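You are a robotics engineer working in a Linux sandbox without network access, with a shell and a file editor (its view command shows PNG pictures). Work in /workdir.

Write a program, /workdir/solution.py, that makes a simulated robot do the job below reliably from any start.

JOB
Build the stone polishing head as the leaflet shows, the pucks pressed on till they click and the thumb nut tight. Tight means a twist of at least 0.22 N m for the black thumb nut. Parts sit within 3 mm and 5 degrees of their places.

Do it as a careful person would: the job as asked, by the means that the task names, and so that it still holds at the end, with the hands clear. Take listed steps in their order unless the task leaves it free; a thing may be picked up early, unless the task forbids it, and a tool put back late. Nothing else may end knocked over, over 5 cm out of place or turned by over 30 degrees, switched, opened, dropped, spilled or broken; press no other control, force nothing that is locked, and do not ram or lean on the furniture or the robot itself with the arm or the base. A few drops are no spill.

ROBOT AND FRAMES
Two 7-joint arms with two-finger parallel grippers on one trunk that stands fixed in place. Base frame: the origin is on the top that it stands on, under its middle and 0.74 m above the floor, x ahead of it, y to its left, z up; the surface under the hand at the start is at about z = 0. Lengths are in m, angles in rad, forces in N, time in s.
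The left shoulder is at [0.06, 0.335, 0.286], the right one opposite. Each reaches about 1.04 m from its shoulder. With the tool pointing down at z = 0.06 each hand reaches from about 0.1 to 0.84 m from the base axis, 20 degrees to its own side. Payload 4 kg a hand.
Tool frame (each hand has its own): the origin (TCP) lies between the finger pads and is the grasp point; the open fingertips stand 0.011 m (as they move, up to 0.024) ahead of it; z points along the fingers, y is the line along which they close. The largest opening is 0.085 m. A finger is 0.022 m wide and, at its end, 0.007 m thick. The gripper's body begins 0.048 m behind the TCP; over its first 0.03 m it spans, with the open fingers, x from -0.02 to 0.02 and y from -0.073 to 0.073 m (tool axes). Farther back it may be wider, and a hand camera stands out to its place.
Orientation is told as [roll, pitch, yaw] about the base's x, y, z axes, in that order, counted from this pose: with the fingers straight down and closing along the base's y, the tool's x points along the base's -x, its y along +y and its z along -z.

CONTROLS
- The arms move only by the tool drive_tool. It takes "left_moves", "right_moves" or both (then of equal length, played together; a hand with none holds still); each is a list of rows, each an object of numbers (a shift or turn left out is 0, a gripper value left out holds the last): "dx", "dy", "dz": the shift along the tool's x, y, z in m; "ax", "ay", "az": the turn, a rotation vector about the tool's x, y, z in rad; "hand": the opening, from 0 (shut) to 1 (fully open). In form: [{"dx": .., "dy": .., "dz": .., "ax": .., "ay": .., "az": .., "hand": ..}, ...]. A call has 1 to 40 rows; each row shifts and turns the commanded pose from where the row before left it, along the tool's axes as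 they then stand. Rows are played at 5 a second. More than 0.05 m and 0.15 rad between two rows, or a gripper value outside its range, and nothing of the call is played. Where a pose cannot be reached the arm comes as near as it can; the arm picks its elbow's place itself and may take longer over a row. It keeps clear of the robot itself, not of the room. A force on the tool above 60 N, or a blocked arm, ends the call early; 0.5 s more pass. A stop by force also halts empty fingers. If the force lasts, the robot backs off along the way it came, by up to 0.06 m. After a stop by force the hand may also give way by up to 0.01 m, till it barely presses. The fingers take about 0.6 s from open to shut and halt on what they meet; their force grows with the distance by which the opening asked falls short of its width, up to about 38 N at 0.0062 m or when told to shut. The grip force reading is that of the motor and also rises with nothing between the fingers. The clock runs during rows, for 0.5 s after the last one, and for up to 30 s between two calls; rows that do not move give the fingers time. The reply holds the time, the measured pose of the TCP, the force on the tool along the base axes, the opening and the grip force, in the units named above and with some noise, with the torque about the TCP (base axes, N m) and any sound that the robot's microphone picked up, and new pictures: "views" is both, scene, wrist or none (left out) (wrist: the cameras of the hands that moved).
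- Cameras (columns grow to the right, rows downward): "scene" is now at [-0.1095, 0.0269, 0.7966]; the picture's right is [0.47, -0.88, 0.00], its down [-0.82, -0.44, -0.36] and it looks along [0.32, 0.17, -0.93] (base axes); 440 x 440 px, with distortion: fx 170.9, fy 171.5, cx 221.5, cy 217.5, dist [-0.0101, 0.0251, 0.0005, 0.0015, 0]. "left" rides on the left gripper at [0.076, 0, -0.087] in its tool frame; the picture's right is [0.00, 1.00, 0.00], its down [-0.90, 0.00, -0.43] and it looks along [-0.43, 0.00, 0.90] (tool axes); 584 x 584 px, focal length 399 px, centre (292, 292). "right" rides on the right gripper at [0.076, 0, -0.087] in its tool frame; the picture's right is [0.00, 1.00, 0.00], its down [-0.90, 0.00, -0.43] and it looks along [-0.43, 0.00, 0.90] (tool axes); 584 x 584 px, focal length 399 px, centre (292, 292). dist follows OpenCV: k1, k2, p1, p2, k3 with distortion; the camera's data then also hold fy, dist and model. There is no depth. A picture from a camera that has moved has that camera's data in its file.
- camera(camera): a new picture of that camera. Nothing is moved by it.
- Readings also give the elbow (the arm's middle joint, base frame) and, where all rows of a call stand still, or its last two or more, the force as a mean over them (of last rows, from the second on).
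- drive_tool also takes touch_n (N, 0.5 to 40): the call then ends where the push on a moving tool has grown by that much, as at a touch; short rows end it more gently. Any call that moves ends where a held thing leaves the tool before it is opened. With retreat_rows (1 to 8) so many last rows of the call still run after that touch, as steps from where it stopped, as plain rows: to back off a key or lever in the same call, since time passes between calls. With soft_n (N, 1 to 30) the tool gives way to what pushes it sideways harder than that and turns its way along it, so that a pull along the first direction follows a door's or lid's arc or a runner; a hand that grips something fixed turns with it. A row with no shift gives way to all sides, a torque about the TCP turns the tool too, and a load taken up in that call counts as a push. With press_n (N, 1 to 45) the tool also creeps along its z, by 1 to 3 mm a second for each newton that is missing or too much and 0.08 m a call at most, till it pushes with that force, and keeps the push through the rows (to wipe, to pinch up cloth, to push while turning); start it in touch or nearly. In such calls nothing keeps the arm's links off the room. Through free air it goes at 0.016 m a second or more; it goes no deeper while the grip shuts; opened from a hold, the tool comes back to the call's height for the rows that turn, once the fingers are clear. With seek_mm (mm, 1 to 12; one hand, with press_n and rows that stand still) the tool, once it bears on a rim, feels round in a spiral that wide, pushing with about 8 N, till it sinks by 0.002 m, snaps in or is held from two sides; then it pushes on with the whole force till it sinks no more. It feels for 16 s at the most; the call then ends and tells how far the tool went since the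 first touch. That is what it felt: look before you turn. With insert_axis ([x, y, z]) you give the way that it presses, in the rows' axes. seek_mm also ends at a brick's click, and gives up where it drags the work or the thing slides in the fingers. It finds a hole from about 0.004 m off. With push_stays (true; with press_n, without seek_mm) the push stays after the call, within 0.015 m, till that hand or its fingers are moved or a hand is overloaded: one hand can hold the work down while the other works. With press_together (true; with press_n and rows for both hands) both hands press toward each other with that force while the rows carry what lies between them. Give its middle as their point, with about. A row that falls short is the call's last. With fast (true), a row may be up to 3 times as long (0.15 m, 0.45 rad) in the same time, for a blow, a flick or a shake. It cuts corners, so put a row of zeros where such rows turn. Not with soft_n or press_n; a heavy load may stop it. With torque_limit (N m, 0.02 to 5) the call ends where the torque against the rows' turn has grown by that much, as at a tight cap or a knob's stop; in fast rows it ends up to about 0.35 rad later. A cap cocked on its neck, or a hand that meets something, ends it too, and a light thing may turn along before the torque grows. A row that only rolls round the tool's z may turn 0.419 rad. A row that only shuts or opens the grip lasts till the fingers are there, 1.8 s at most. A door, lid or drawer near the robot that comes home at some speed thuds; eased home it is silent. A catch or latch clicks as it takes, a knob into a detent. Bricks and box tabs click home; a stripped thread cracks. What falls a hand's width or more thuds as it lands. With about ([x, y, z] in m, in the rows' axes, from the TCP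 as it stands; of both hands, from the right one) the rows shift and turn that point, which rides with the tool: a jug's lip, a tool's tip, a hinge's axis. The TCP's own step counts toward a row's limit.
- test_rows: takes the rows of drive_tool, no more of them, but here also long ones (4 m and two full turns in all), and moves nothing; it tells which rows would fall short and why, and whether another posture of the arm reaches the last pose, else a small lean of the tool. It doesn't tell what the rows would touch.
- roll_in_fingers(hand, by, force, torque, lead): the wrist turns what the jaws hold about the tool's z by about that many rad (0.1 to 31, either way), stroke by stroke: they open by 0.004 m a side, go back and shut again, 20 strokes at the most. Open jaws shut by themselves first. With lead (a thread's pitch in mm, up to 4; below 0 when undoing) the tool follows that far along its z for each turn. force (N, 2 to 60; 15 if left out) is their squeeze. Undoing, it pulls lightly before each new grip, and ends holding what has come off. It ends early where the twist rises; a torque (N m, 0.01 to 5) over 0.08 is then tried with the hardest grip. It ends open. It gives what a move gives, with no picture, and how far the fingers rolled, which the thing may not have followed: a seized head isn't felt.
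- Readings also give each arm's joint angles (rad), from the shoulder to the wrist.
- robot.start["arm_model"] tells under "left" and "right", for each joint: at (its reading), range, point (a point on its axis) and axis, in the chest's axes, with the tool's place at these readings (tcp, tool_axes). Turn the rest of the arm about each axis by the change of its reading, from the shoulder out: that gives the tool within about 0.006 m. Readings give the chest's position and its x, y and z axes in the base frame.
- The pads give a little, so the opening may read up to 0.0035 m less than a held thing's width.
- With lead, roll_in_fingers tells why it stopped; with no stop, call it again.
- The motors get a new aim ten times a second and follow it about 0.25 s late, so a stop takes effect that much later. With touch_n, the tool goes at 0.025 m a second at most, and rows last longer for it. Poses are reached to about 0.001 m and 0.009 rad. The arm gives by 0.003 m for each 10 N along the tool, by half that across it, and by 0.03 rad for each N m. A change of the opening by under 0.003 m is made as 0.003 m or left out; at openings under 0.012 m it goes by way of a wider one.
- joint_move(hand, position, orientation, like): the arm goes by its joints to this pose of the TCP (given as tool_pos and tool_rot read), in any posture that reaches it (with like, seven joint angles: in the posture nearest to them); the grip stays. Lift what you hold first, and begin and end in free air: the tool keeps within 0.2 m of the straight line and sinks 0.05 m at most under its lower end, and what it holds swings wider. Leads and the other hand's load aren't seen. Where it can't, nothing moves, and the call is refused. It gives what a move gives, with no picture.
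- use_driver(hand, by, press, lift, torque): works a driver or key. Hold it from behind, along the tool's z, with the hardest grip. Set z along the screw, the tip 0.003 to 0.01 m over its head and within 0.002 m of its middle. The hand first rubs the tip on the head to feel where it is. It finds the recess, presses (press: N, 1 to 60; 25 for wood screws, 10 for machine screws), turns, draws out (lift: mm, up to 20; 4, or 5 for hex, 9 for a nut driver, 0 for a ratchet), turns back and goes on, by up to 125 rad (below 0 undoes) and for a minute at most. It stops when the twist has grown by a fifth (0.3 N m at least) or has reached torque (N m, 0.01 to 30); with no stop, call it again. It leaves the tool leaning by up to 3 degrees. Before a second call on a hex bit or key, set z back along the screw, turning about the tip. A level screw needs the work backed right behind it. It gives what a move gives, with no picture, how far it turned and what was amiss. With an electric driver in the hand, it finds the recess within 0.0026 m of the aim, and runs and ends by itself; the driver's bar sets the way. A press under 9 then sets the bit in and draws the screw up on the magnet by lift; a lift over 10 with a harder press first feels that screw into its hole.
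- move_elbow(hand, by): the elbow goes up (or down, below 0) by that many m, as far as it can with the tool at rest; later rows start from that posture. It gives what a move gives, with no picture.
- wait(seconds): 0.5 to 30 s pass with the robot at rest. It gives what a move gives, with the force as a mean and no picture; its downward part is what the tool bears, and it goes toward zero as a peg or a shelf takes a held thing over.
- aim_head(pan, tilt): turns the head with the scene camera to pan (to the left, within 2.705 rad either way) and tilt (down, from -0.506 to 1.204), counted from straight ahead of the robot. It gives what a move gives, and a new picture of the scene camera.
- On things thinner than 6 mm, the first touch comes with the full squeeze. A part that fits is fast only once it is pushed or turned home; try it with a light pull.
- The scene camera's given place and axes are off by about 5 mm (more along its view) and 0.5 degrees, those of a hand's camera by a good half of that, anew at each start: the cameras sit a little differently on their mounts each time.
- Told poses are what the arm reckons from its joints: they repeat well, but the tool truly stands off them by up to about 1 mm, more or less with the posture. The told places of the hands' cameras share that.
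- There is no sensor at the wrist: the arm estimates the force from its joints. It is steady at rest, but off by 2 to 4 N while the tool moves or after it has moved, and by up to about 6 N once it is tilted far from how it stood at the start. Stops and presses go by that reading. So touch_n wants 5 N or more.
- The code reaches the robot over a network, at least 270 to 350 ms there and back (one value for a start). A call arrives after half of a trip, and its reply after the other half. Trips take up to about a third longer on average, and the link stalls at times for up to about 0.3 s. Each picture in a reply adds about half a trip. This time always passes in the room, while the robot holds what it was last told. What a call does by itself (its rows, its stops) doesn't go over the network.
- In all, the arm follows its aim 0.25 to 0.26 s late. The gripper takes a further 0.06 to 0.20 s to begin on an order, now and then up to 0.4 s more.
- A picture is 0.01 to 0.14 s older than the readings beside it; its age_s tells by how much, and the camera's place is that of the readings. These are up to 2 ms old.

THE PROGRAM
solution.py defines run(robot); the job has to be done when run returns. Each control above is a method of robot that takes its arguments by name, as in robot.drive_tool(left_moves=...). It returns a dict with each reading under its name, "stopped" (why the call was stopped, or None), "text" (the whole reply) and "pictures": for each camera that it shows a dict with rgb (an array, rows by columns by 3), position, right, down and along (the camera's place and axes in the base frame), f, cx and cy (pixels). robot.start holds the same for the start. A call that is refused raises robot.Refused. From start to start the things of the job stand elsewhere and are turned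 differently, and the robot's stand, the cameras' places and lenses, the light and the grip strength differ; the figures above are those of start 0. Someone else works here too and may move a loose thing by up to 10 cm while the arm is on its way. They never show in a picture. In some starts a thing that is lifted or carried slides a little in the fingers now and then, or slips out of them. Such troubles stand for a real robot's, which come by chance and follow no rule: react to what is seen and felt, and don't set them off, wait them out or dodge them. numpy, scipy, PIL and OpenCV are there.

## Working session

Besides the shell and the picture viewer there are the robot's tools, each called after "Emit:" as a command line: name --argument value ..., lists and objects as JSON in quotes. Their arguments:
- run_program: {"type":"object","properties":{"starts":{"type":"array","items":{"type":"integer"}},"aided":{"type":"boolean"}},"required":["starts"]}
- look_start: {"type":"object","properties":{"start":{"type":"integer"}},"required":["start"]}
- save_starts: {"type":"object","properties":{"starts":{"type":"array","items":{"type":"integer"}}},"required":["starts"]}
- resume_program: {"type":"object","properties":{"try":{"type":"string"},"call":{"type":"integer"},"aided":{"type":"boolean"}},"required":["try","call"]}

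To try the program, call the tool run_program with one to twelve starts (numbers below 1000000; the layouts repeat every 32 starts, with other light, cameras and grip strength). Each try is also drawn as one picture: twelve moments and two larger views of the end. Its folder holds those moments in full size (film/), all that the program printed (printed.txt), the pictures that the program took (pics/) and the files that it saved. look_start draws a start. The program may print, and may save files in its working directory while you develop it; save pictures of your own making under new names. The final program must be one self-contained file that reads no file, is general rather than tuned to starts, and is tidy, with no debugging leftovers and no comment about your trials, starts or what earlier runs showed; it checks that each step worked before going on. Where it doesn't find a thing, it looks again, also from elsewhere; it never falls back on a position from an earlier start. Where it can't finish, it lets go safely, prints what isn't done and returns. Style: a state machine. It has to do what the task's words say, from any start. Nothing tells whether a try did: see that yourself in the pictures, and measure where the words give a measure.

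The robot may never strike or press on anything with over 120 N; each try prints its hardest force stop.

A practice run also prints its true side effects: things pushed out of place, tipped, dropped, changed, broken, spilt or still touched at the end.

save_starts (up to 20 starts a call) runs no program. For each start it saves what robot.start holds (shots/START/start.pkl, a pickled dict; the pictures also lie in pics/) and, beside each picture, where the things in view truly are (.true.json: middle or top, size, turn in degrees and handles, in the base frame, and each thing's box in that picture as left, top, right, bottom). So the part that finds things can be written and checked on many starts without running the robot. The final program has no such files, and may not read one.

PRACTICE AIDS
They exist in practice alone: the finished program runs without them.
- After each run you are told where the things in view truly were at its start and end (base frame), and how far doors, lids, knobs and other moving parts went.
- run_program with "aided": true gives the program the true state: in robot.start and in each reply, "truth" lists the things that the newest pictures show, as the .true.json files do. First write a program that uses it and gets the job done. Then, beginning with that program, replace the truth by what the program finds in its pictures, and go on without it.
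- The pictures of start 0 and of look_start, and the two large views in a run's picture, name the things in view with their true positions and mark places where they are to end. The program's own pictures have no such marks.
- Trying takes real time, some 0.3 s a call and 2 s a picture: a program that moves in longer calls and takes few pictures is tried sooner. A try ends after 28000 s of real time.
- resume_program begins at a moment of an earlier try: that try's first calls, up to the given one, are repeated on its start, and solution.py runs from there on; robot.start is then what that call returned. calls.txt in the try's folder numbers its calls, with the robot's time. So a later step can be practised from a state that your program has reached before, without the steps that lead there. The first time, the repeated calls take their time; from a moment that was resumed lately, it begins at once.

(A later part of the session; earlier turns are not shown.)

View /workdir/dev/lay0.png

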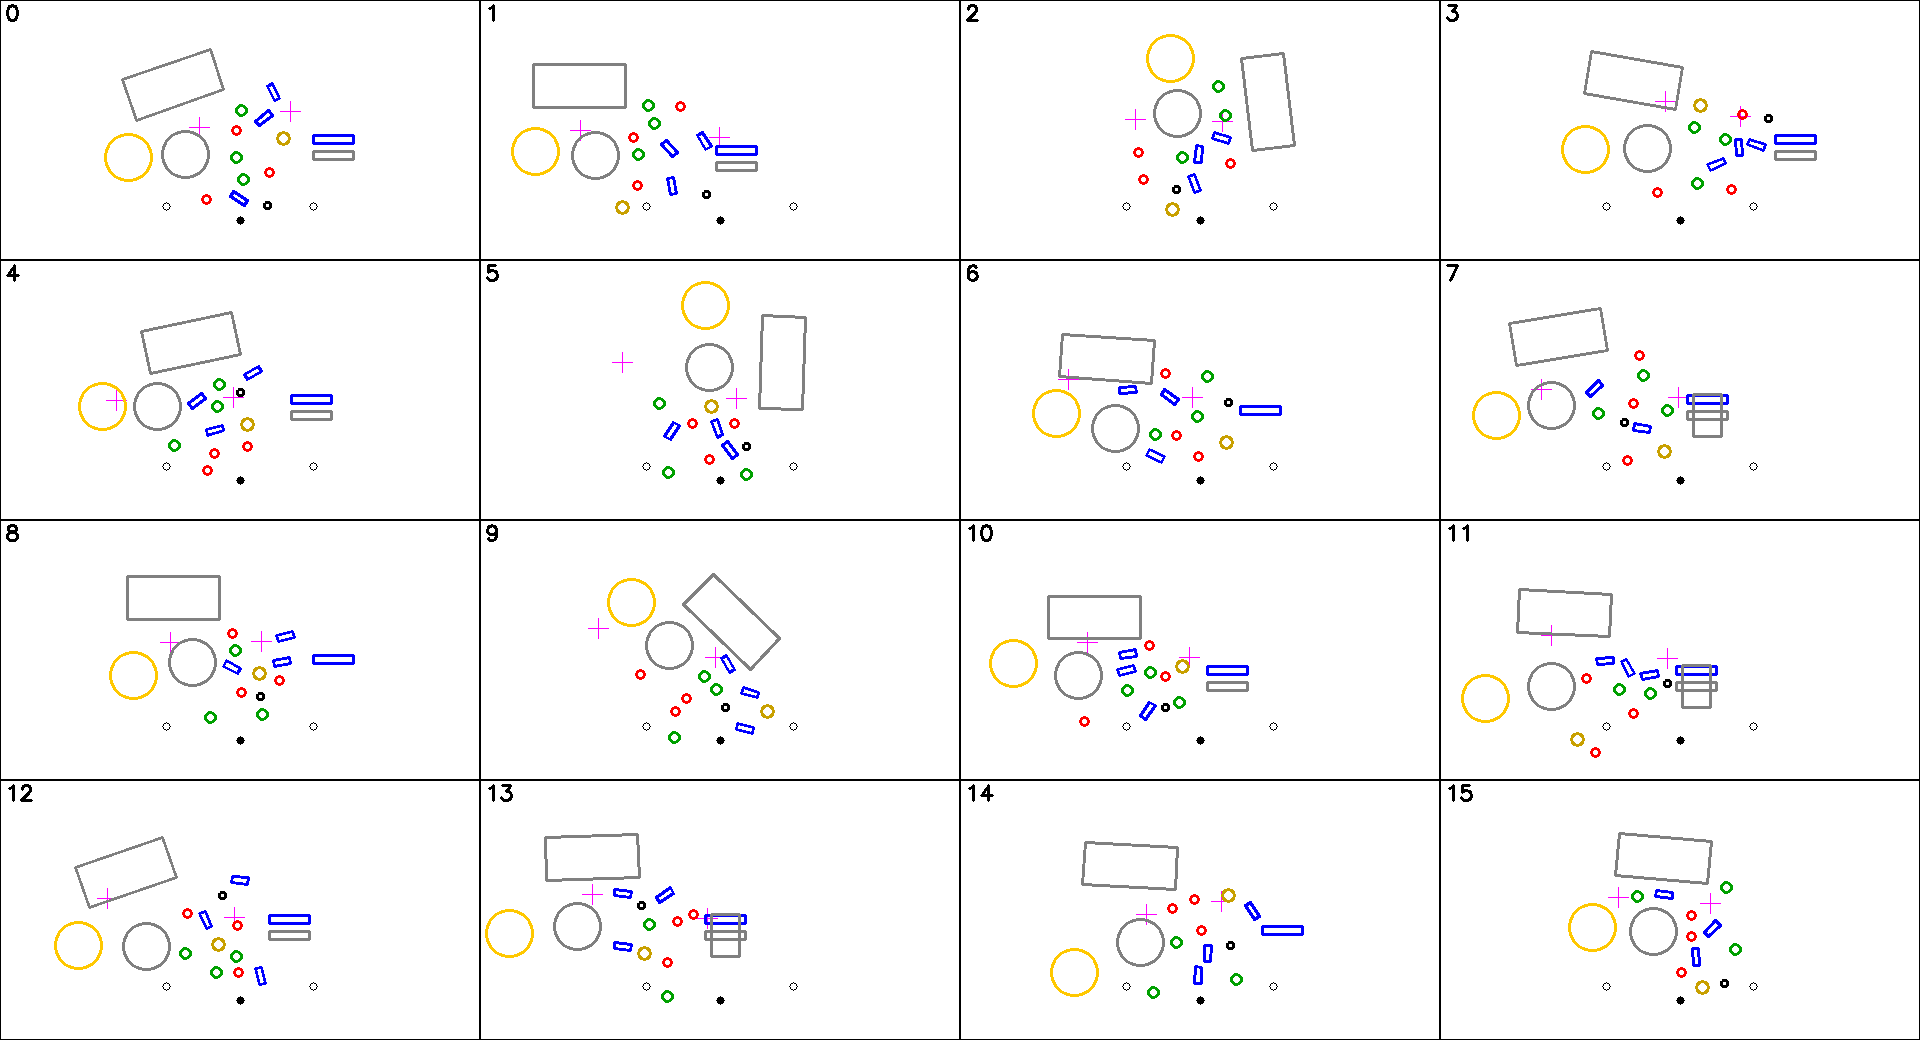

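View /workdir/dev/sc0.png

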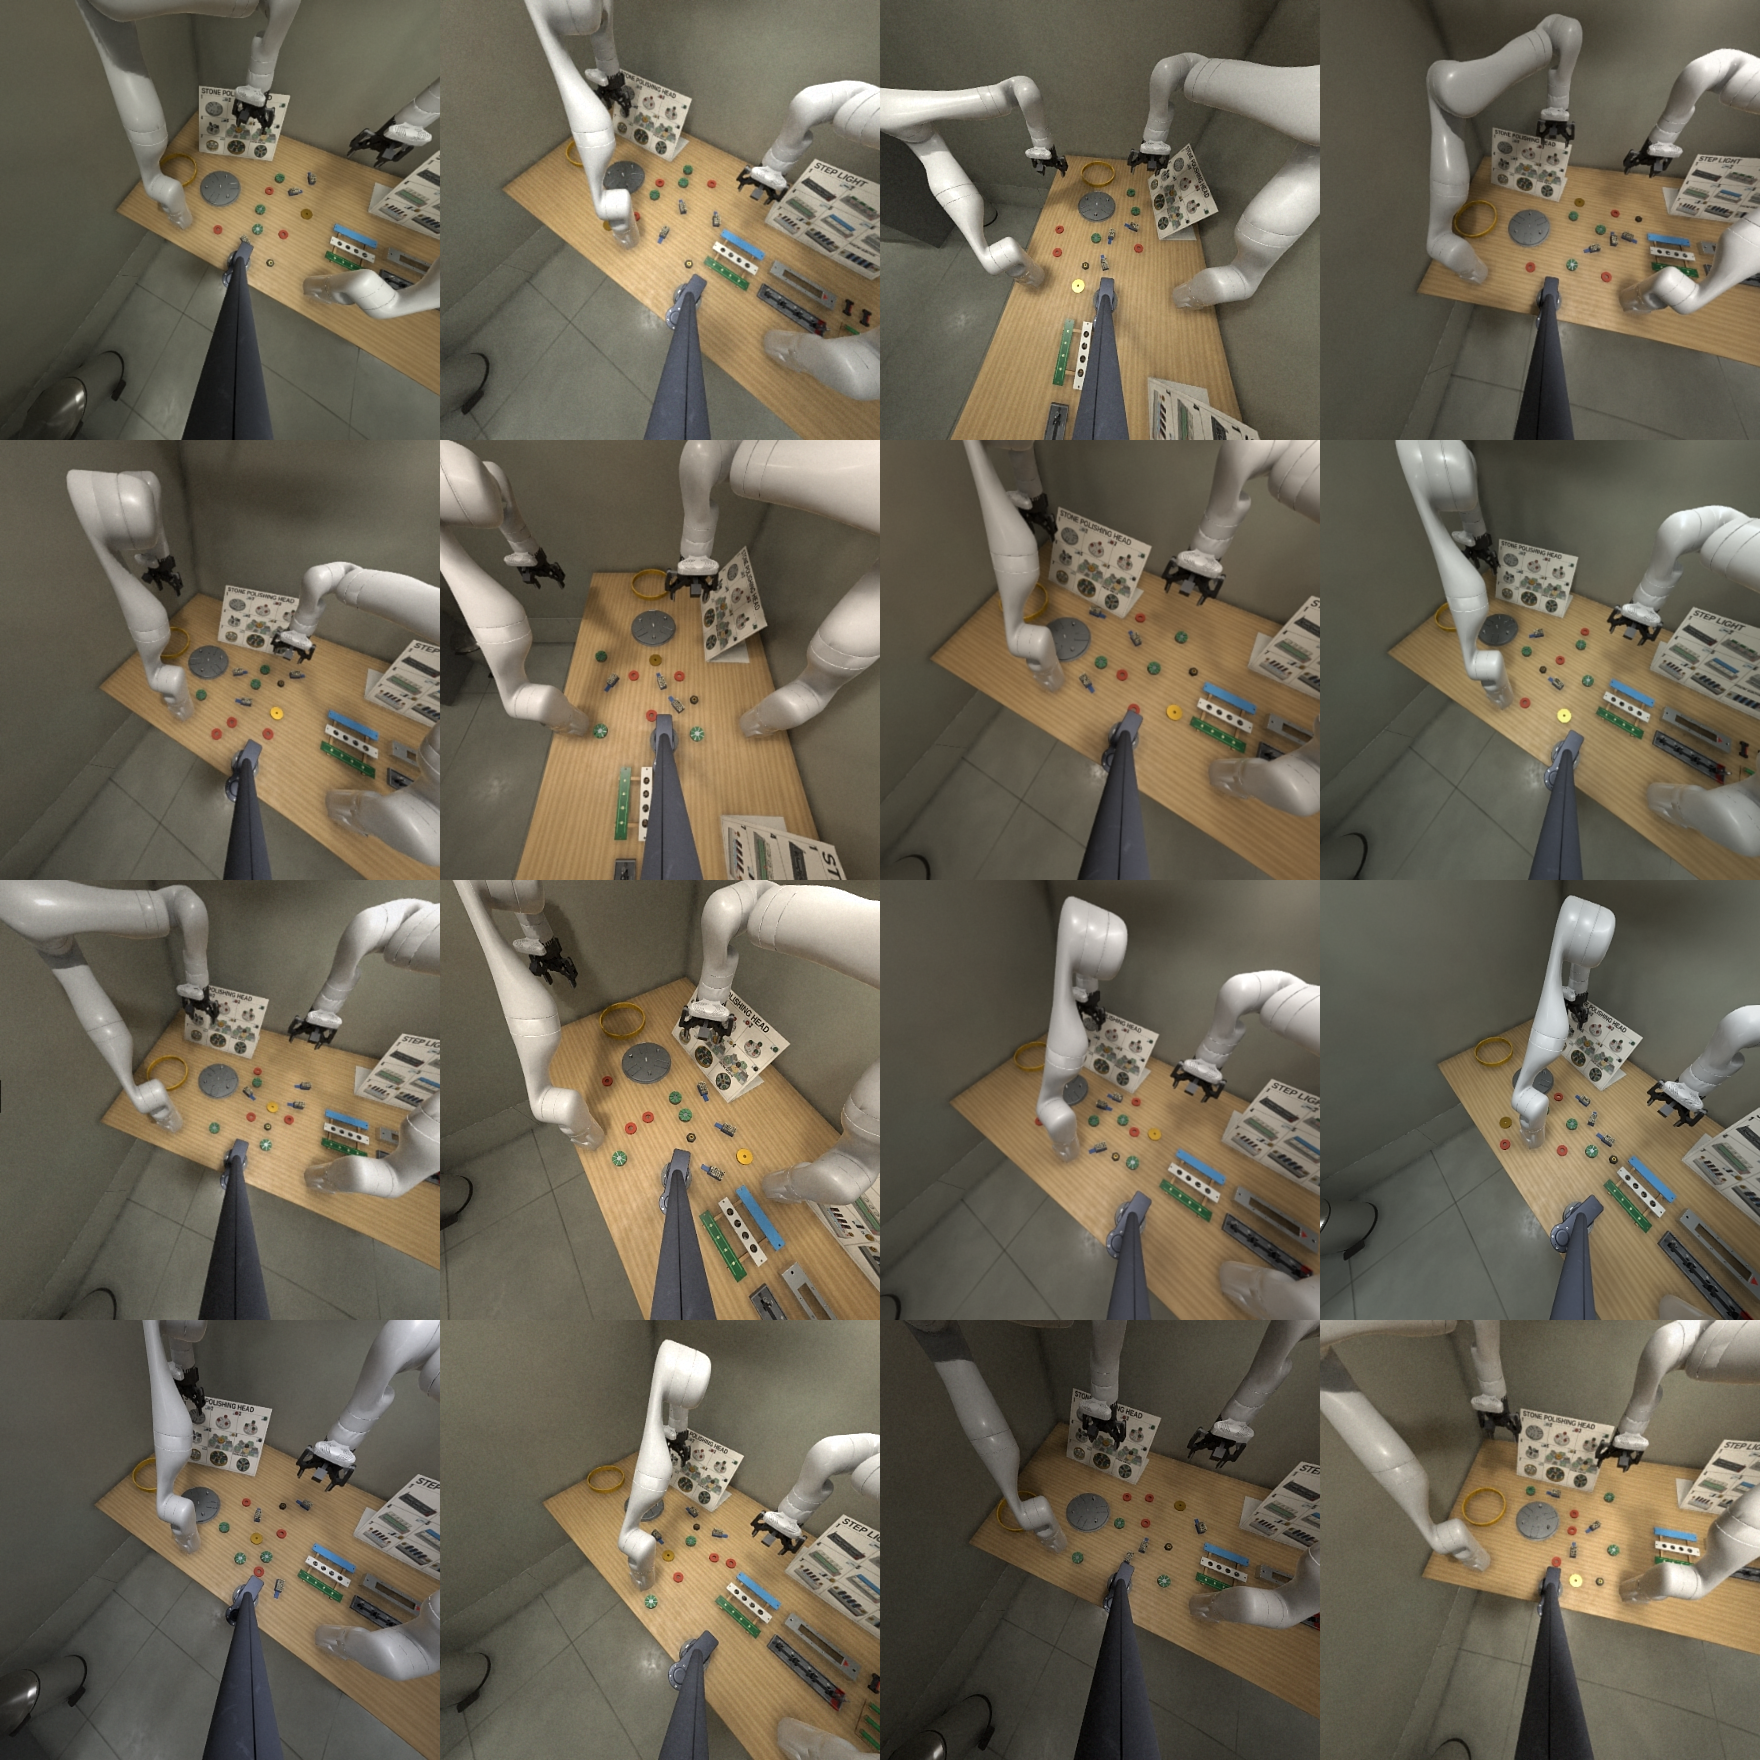

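View /workdir/dev/lay1.png

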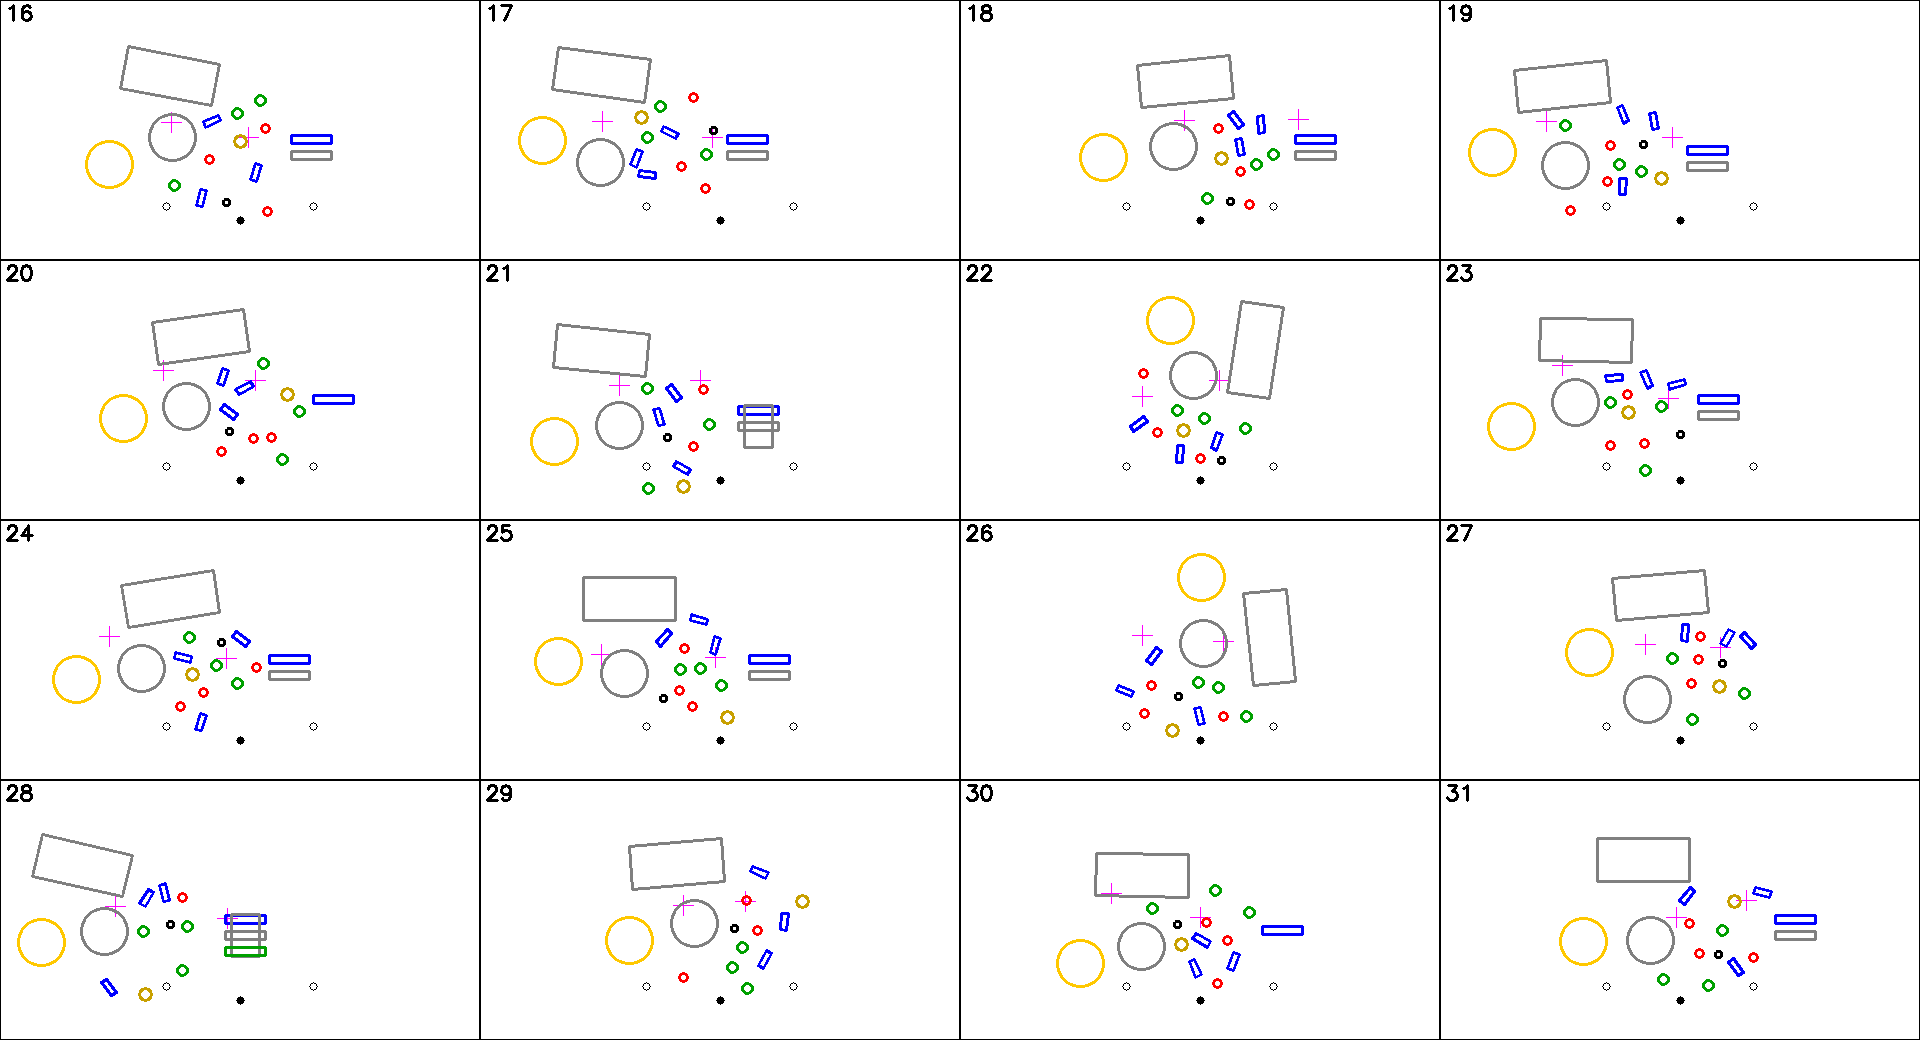

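```bash
cd /workdir; cat > dev/common.py <<'E'
import numpy as np, cv2, pickle
from scipy.spatial.transform import Rotation as Rot
R0=np.diag([-1.,1.,-1.])
def rpy2R(r): return Rot.from_euler('xyz',r).as_matrix()@R0
def R2rpy(R): return Rot.from_matrix(R@R0).as_euler('xyz')
class Bot:
    def __init__(s,robot):
        s.r=robot; s.last=robot.start; s.n=0
    def pose(s,h): return np.array(s.last[h+'_tool_pos']),rpy2R(s.last[h+'_tool_rot'])
    def rows(s,h,p,R,hand=None,step=0.04,astep=0.13):
        p0,Ra=s.pose(h); rv=Rot.from_matrix(Ra.T@R).as_rotvec()
        n=max(1,int(np.ceil(max(np.linalg.norm(p-p0)/step,np.linalg.norm(rv)/astep))))
        out=[];Rc=Ra
        for i in range(n):
            d=Rc.T@(p-p0)/n
            r=dict(dx=d[0],dy=d[1],dz=d[2],ax=rv[0]/n,ay=rv[1]/n,az=rv[2]/n)
            r={k:float(v) for k,v in r.items()}
            if hand is not None: r['hand']=hand
            out.append(r); Rc=Rc@Rot.from_rotvec(rv/n).as_matrix()
        return out
    def go(s,h,p,R,hand=None,step=0.04,astep=0.13,**kw):
        rows=s.rows(h,np.array(p,float),R,hand,step,astep)
        for i in range(0,len(rows),40):
            s.last=s.r.drive_tool(**{h+'_moves':rows[i:i+40]},**kw)
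        q,Rq=s.pose(h)
        print('go',h,np.round(p,4),'err',np.round(q-p,4),np.round(Rot.from_matrix(Rq@R.T).as_rotvec(),3),s.last['stopped'],s.last[h+'_joint angles'],s.last['clock'])
        return s.last
    def snap(s,cam,name):
        r=s.r.camera(camera=cam); p=r['pictures'][cam]
        pickle.dump((p,{k:v for k,v in s.last.items() if k!='pictures'}),open(name+'.pkl','wb'))
        cv2.imwrite(name+'.png',p['rgb'][...,::-1]); return p
CAM=np.array([0.076,0,-0.087]); A=np.radians(25.5)
def look_pose(target,dirv,dist,up):
    # camera looks along dirv; picture's up ~ up
    a=np.array(dirv,float);a/=np.linalg.norm(a)
    r=np.cross(a,up);r/=np.linalg.norm(r);d=np.cross(a,r)
    Ct=np.array([[0,1,0],[-np.cos(A),0,-np.sin(A)],[-np.sin(A),0,np.cos(A)]]).T
    R=np.array([r,d,a]).T@Ct.T
    return np.array(target)-a*dist-R@CAM,R
E
cat dev/common.py > solution.py; cat >> solution.py <<'E'
def run(robot):
    b=Bot(robot)
    print([m for m in dir(robot) if not m.startswith('_')])
    h='left'
    # leaflet
    c=np.array([0.614,0.303,0.133]); yaw=np.radians(-71); u=np.array([np.cos(yaw),np.sin(yaw),0]); n=np.array([-u[1],u[0],0])
    face=c-n*0.045
    dirv=n*np.cos(0.6)+np.array([0,0,-np.sin(0.6)])
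    p,R=look_pose(face,dirv,0.34,[0,0,-1])
    print(p,R2rpy(R))
    b.go(h,[0.35,0.2,0.33],rpy2R([0,0,0.33]))
    b.go(h,p,R); b.snap(h,'leaf0')
    upv=np.array([0,0,np.cos(0.35)])+n*np.sin(0.35)
    k=1
    for v in (0.06,-0.06):
      for a in (-0.13,0,0.13):
        p,R=look_pose(face+u*a+upv*v,dirv,0.2,[0,0,-1])
        b.go(h,p,R); b.snap(h,f'leaf{k}'); k+=1
    b.go(h,[0.33,0.25,0.25],rpy2R([0,0,0]))
    p,R=look_pose([0.3,0.25,0.01],[0,0,-1],0.22,[-1,0,0]); b.go(h,p,R); b.snap(h,'disc0')
    p,R=look_pose([0.3,0.25,0.01],[0.7,0,-0.7],0.22,[-1,0,0]); b.go(h,p,R); b.snap(h,'disc1')
    print(b.last['text'])
E
```

```text
(no output)
```

Emit:
run_program --starts '[0]' --aided true

```text
start 0: the program ran to its end; ended at 28 s after 20 calls; force stops 0; side effects: none; picture: runs/004_start0/film.png
truly, at the start (base frame, m): drive disc middle [0.3, 0.25, 0.022], turned -89.0 degrees; red cushion ring middle [0.405, 0.015, 0.005], turned 39.0 degrees; red cushion ring middle [0.094, 0.154, 0.005], turned 42.0 degrees; red cushion ring middle [0.218, -0.132, 0.005], turned 33.0 degrees; blue brush block middle [0.462, -0.109, 0.017], turned 128.0 degrees; blue brush block middle [0.096, 0.004, 0.017], turned 57.0 degrees; blue brush block middle [0.581, -0.152, 0.017], turned -154.0 degrees; brass clamp washer middle [0.37, -0.198, 0.005], turned -111.0 degrees; yellow splash ring middle [0.283, 0.508, 0.014], turned -82.0 degrees; green polishing puck middle [0.182, -0.014, 0.011], turned 93.0 degrees; green polishing puck middle [0.499, -0.005, 0.011], turned -142.0 degrees; green polishing puck middle [0.282, 0.015, 0.011], turned -166.0 degrees; black thumb nut middle [0.066, -0.127, 0.008], turned 76.0 degrees; polishing head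 leaflet middle [0.614, 0.303, 0.133], turned -71.0 degrees; blue lens middle [0.364, -0.425, 0.013], turned -90.0 degrees; white reflector middle [0.292, -0.425, 0.015], turned -90.0 degrees
truly, at the end (base frame, m): drive disc middle [0.3, 0.25, 0.022], turned -89.0 degrees; red cushion ring middle [0.405, 0.015, 0.005], turned 39.0 degrees; red cushion ring middle [0.094, 0.154, 0.005], turned 42.0 degrees; red cushion ring middle [0.218, -0.132, 0.005], turned 33.0 degrees; blue brush block middle [0.462, -0.109, 0.017], turned 128.0 degrees; blue brush block middle [0.096, 0.004, 0.017], turned 57.0 degrees; blue brush block middle [0.581, -0.152, 0.017], turned -154.0 degrees; brass clamp washer middle [0.37, -0.198, 0.005], turned -111.0 degrees; yellow splash ring middle [0.283, 0.508, 0.014], turned -82.0 degrees; green polishing puck middle [0.182, -0.014, 0.011], turned 93.0 degrees; green polishing puck middle [0.499, -0.005, 0.011], turned -142.0 degrees; green polishing puck middle [0.282, 0.015, 0.011], turned -166.0 degrees; black thumb nut middle [0.066, -0.127, 0.008], turned 76.0 degrees; polishing head leaflet middle [0.614, 0.303, 0.133], turned -71.0 degrees; blue lens middle [0.364, -0.425, 0.013], turned -90.0 degrees; white reflector middle [0.292, -0.425, 0.015], turned -90.0 degrees
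err [-0.0004  0.0004  0.    ] [ 0.    -0.007 -0.004] None [-0.087, 0.04, -0.524, 1.752, 0.024, 1.351, 2.372] 1.3
go left [0.4096 0.2326 0.2879] err [ 0.     -0.0004 -0.0008] [0.003 0.01  0.007] None [-0.028, -0.044, -0.616, 2.101, 0.534, 0.831, 1.895] 3.0
go left [0.4959 0.3998 0.2652] err [-0.0001 -0.0006  0.0001] [-0.007 -0.004 -0.005] None [-0.319, 0.072, -0.257, 2.084, 0.304, 0.494, 2.648] 6.2
go left [0.5383 0.2769 0.2652] err [0.0009 0.0013 0.0005] [0.005 0.005 0.006] None [0.037, 0.215, -0.316, 1.916, 0.628, 0.695, 2.049] 9.2
go left [0.5806 0.154  0.2652] err [-0.001  -0.0001 -0.0002] [-0.001 -0.005 -0.   ] None [0.305, 0.405, -0.339, 1.66, 0.731, 0.89, 1.799] 11.5
go left [0.457  0.3864 0.1525] err [0.001  0.001  0.0005] [ 0.001 -0.003 -0.002] None [0.089, 0.232, 0.141, 2.403, 1.569, 0.112, 1.312] 14.9
go left [0.4994 0.2635 0.1525] err [-0.0002 -0.0005 -0.0006] [-0.001  0.008 -0.001] None [0.298, 0.349, -0.098, 2.203, 1.122, 0.408, 1.415] 17.1
go left [0.5417 0.1406 0.1525] err [-0.0009  0.0003  0.0005] [ 0.    -0.001 -0.002] None [0.475, 0.513, -0.202, 1.908, 0.976, 0.651, 1.396] 19.5
go left [0.33 0.25 0.25] err [ 0.0003 -0.0008 -0.0015] [-0.003 -0.005 -0.002] None [-0.867, 0.094, -1.211, 2.03, 0.099, 1.075, 2.752] 23.3
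go left [0.3311 0.25   0.1188] err [-0.0002  0.0007 -0.0001] [0.006 0.002 0.004] None [-0.377, 0.74, -0.874, 1.909, 0.382, 1.18, 2.44] 25.1
go left [0.2451 0.25   0.1089] err [ 0.026  -0.0003  0.0034] [-0.002  0.234  0.004] None [-0.379, 0.248, -0.92, 2.527, 0.614, 0.438, 2.066] 27.7
clock: 27.7
left_tool_pos: [0.2711, 0.2497, 0.1123]
left_tool_rot: [-0.002, -0.106, 0.004]
left_ft_force: [-1.5, -2.1, -1.8]
left_torque: [0.35, -0.29, 0.02]
left_grip_width: 0.0851
left_finger_force: 0.1
left_joint angles: [-0.379, 0.248, -0.92, 2.527, 0.614, 0.438, 2.066]
left_elbow: [0.1479, 0.374, 0.6949]
left hand out of reach, approached as far as the arm can: row 6 (row 6: joint 4 at its end (1 is at the shoulder); short by 0.012 m and 0.105 rad)
right_tool_pos: [0.4944, -0.2279, 0.2925]
right_tool_rot: [0.0, -0.002, -0.002]
right_ft_force: [-0.3, 0.2, -0.2]
right_torque: [-0.01, 0.03, -0.03]
right_grip_width: 0.0851
right_finger_force: 0.1
right_joint angles: [-0.44, 0.578, -1.138, 1.461, 0.525, 1.433, 2.435]
right_elbow: [0.2599, -0.434, 0.6412]
left joints allow a turn about the tool's z of: [2.269, -5.411]
chest position: [0.0003, -0.0, 0.2858]
chest axes: [[1.0, 0.0, 0.0], [0.0, 1.0, 0.0], [0.0, 0.0, 1.0]]
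head pan, tilt: [0.489, 1.201]
```

```bash
cd /workdir; ls runs/004_start0 runs/004_start0/*/ | head -80; cat runs/004_start0/printed.txt | head -5; cat runs/004_start0/calls.txt | cut -c1-200 | head
```

```text
runs/004_start0:
calls.txt
disc0.pkl
disc0.png
disc1.pkl
disc1.png
film
film.png
leaf0.pkl
leaf0.png
leaf1.pkl
leaf1.png
leaf2.pkl
leaf2.png
leaf3.pkl
leaf3.png
leaf4.pkl
leaf4.png
leaf5.pkl
leaf5.png
leaf6.pkl
leaf6.png
pics
printed.txt
solution.py

runs/004_start0/film/:
00_0s.png
01_0s.png
02_6s.png
03_6s.png
04_12s.png
05_12s.png
06_17s.png
07_17s.png
08_23s.png
09_23s.png
10_28s.png
11_28s.png

runs/004_start0/pics/:
000_left.json
000_left.png
000_right.json
000_right.png
000_scene.json
000_scene.png
003_left.json
003_left.png
006_left.json
006_left.png
008_left.json
008_left.png
011_left.json
011_left.png
013_left.json
013_left.png
016_left.json
016_left.png
018_left.json
018_left.png
022_left.json
022_left.png
024_left.json
024_left.png
['Refused', 'start']
[0.40956322 0.23260677 0.2878681 ] [-2.77555756e-17 -5.25737368e-01  3.31612558e-01]
go left [0.35 0.2  0.33] err [-0.0004  0.0004  0.    ] [ 0.    -0.007 -0.004] None [-0.087, 0.04, -0.524, 1.752, 0.024, 1.351, 2.372] 1.3
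go left [0.4096 0.2326 0.2879] err [ 0.     -0.0004 -0.0008] [0.003 0.01  0.007] None [-0.028, -0.044, -0.616, 2.101, 0.534, 0.831, 1.895] 3.0
go left [0.4959 0.3998 0.2652] err [-0.0001 -0.0006  0.0001] [-0.007 -0.004 -0.005] None [-0.319, 0.072, -0.257, 2.084, 0.304, 0.494, 2.648] 6.2
1 1.3 s drive_tool
2 3.0 s drive_tool
3 3.4 s camera
4 6.2 s drive_tool
5 6.5 s camera
6 9.2 s drive_tool
7 9.5 s camera
8 11.5 s drive_tool
9 11.9 s camera
10 14.9 s drive_tool
```

```bash
cd /workdir; cat > dev/mont.py <<'E'
import sys,cv2,numpy as np
def mont(files,out,cols=3,scale=1.0,rot=False,label=True):
    ims=[]
    for f in files:
        im=cv2.imread(f) if isinstance(f,str) else f.copy()
        if rot: im=im[::-1,::-1].copy()
        im=cv2.resize(im,None,fx=scale,fy=scale,interpolation=cv2.INTER_CUBIC if scale>1 else cv2.INTER_AREA)
        if label and isinstance(f,str): cv2.putText(im,f.split('/')[-1][:-4],(3,14),0,0.5,(0,255,255),1)
        ims.append(im)
    h=max(i.shape[0] for i in ims);w=max(i.shape[1] for i in ims)
    ims=[np.pad(i,((0,h-i.shape[0]),(0,w-i.shape[1]),(0,0))) for i in ims]
    while len(ims)%cols: ims.append(ims[0]*0)
    cv2.imwrite(out,np.vstack([np.hstack(ims[i:i+cols]) for i in range(0,len(ims),cols)]))
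if __name__=='__main__':
    a=sys.argv[1:]
    mont(a[3:],a[0],int(a[1]),abs(float(a[2])),float(a[2])<0)
E
cd runs/004_start0; python3 ../../dev/mont.py ../../dev/m.png 3 -1.1 leaf[1-6].png;  python3 ../../dev/mont.py ../../dev/m2.png 3 -1.1 leaf0.png disc0.png disc1.png
```

```text
(no output)
```

View /workdir/dev/m.png

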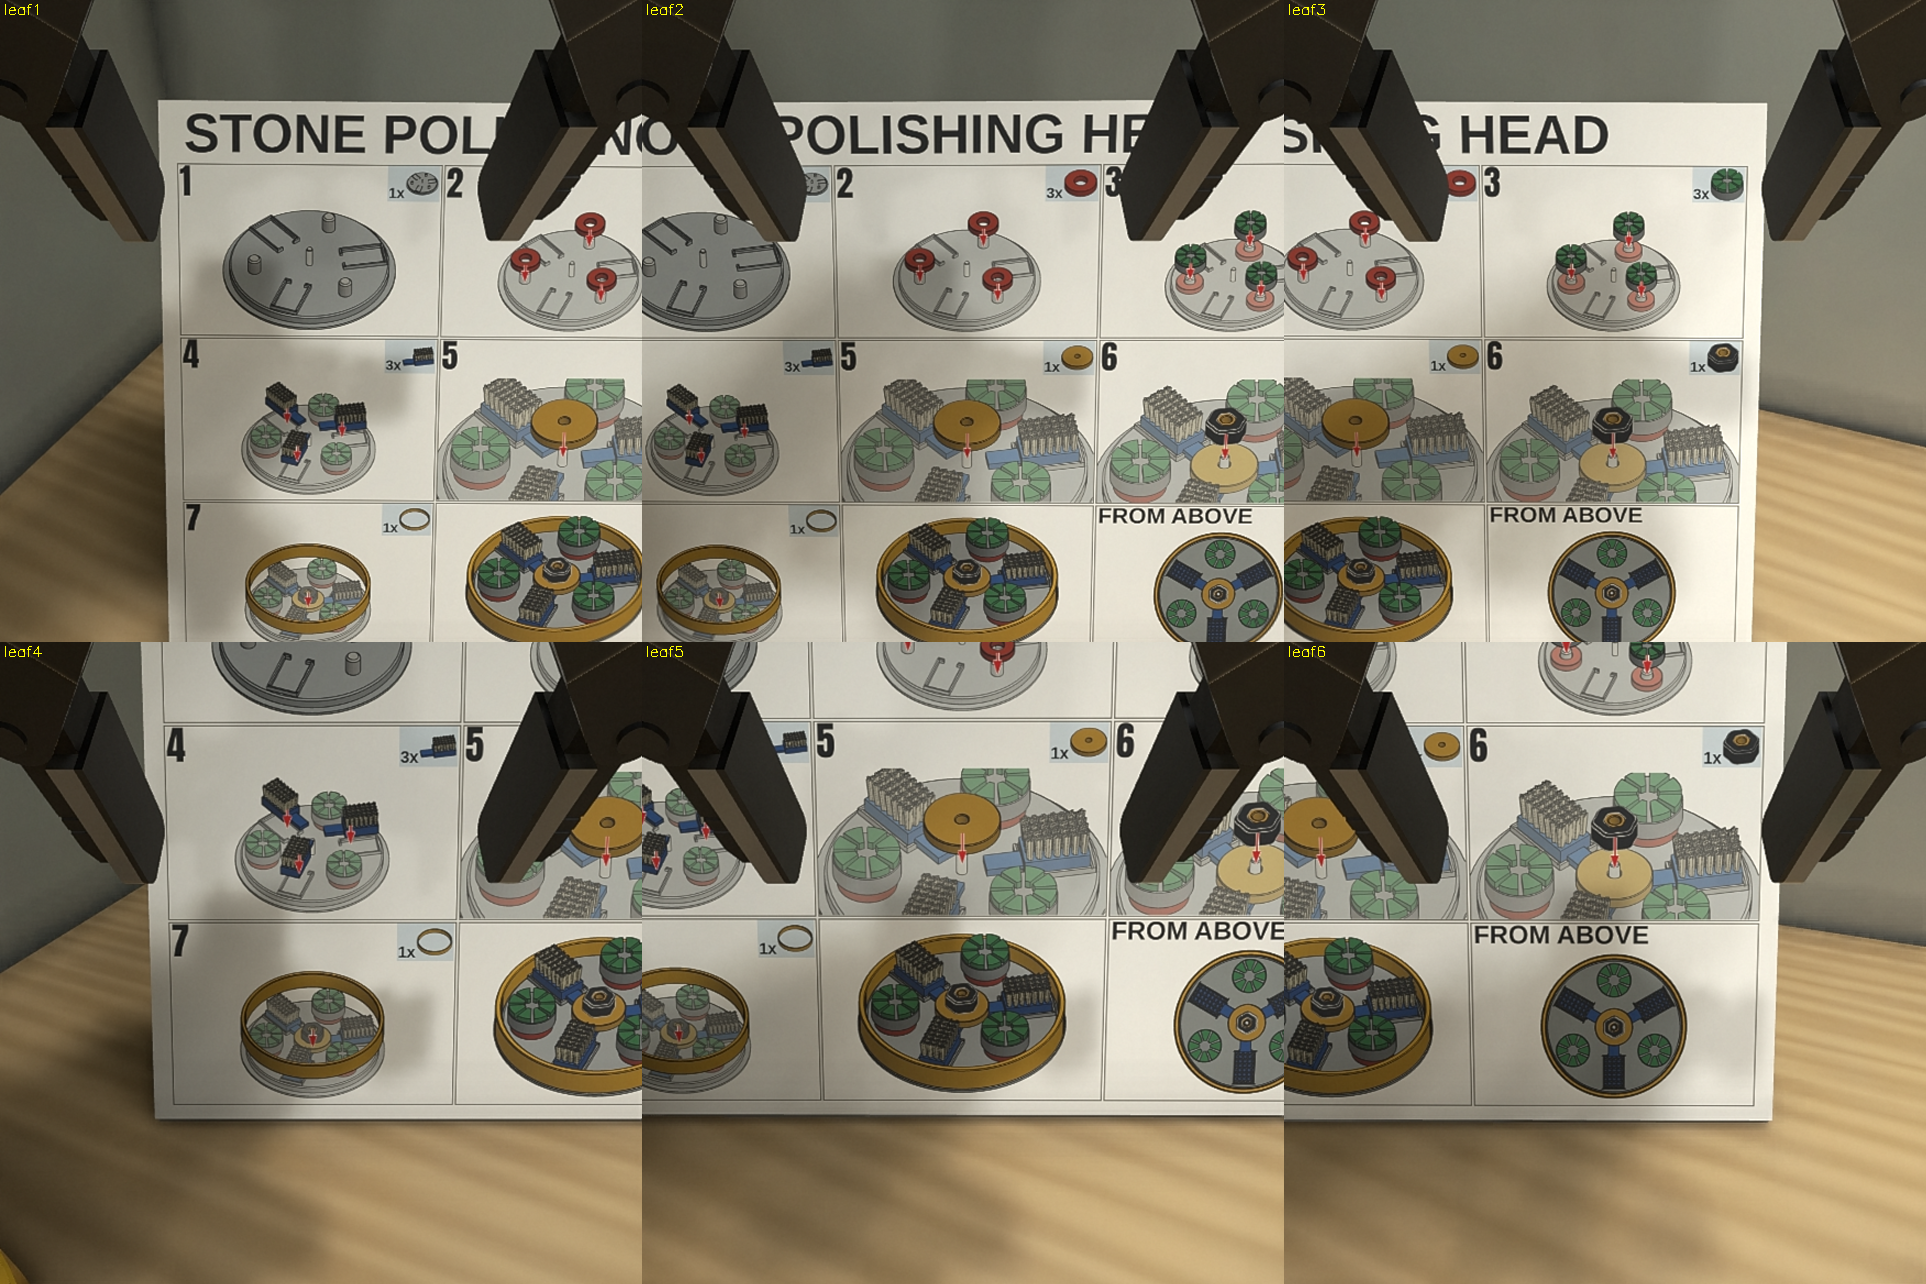

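View /workdir/dev/m2.png

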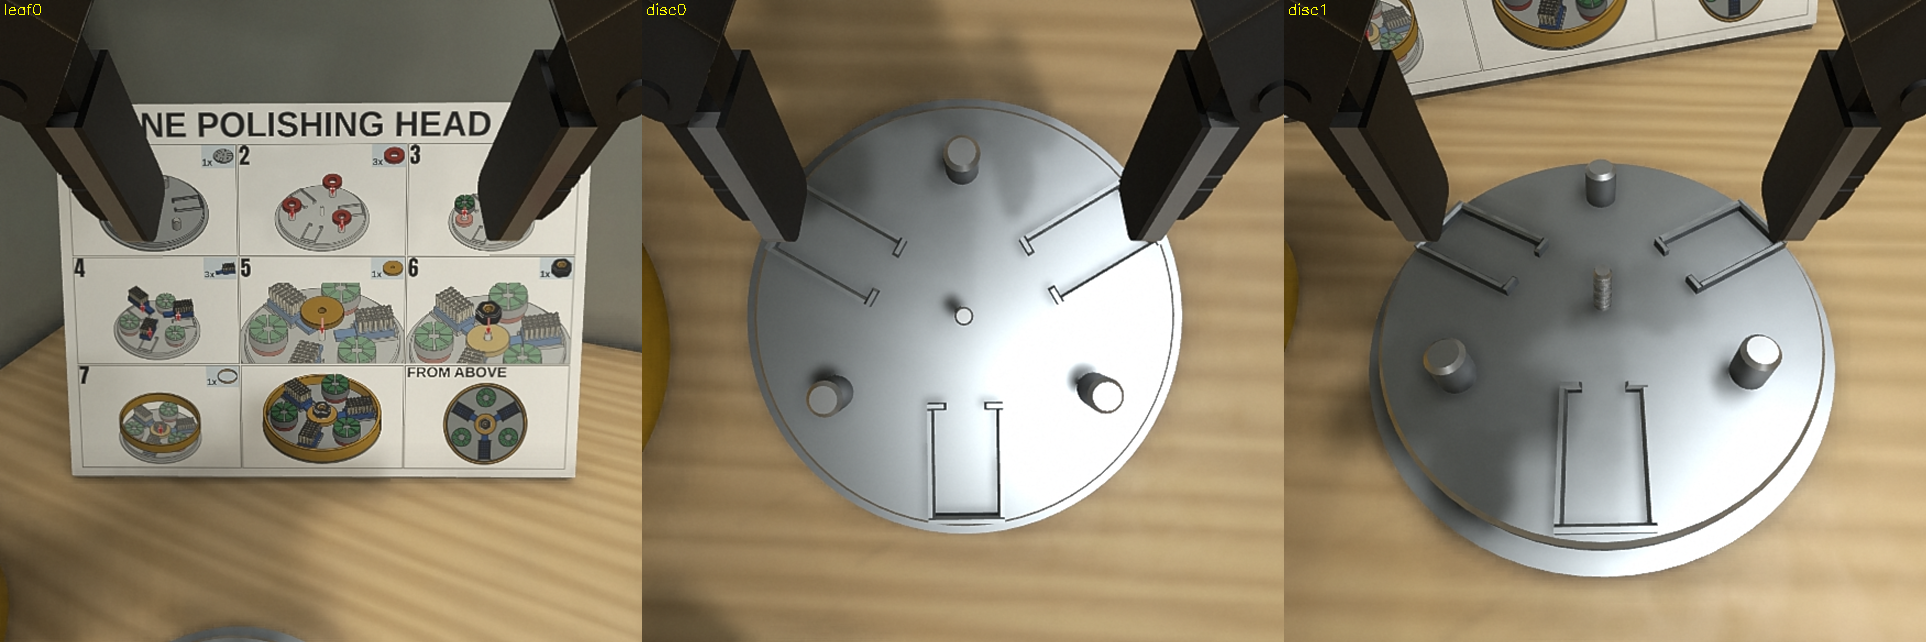

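```bash
cd /workdir; cat dev/common.py > solution.py; cat >> solution.py <<'E'
def run(robot):
    b=Bot(robot)
    print(robot.start['truth'][:2])
    h='left'
    b.go(h,[0.33,0.25,0.2],rpy2R([0,0,0]))
    # small moves
    for d in [(0,0,0),(0,0,0),(0.001,0,0),(0.001,0,0),(0.001,0,0),(-0.001,0,0),(-0.001,0,0),(-0.001,0,0),(0,0.0005,0),(0,0.0005,0),(0,-0.0005,0),(0,-0.0005,0),(0,0,0.01),(0,0,-0.01),(0,0,0)]:
        b.last=robot.drive_tool(left_moves=[dict(dx=d[0],dy=d[1],dz=d[2])]); print(d,b.last['left_tool_pos'],b.last['left_tool_rot'],b.last['left_ft_force'],b.last['clock'])
    r=robot.test_rows(left_moves=[dict(dx=0.3,dz=0.1),dict(az=3.0)]); print(r)
    r=robot.test_rows(left_moves=[dict(dx=0.03,dz=0.1)]); print(r)
    k=0
    for yaw in (0,0.8,1.6,2.4,3.1,-0.8,-1.6,-2.2):
        if yaw==-0.8:
            b.go(h,[0.33,0.25,0.2],rpy2R([0,0,1.5]));b.go(h,[0.33,0.25,0.2],rpy2R([0,0,0]))
        R=rpy2R([0,0,yaw])
        b.go(h,np.array([0.3,0.25,0.13])+R[:,0]*0.01,R); b.snap(h,f'disc{k}'); k+=1
        b.go(h,np.array([0.3,0.25,0.075])+R[:,0]*0.02,R); b.snap(h,f'disc{k}'); k+=1
    b.go(h,[0.33,0.25,0.2],rpy2R([0,0,0]))
    b.go(h,[0.3,0.508,0.15],rpy2R([0,0,0])); b.snap(h,'ring0')
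    b.go(h,[0.39,0.508,0.06],rpy2R([0,0,0])); b.snap(h,'ring1')
    b.go(h,[0.35,0.5,0.25],rpy2R([0,0,0]))
    h='right'
    for n,c in dict(red=[0.405,0.015],brush=[0.462,-0.109],washer=[0.37,-0.198],puck=[0.499,-0.005],nut=[0.066,-0.127]).items():
        b.go(h,[c[0]+.03,c[1],0.12],rpy2R([0,0,0]))
        b.go(h,[c[0]+.03,c[1],0.05],rpy2R([0,0,0])); b.snap(h,n+'0')
        if n!='nut':
          p,R=look_pose([c[0],c[1],0.01],[0.85,0,-0.53],0.15,[-1,0,0]); p[2]=max(p[2],0.045)
          if n=='brush':
            p,R=look_pose([c[0],c[1],0.01],[0.85*.79,0.85*0.61,-0.53],0.17,[0,0,-1]); p[2]=max(p[2],0.05)
          b.go(h,p+[0,0,0.05],R);b.go(h,p,R); b.snap(h,n+'1')
          b.go(h,p+[0,0,0.08],rpy2R([0,0,0]))
    print(b.last['text'])
E
```

```text
(no output)
```

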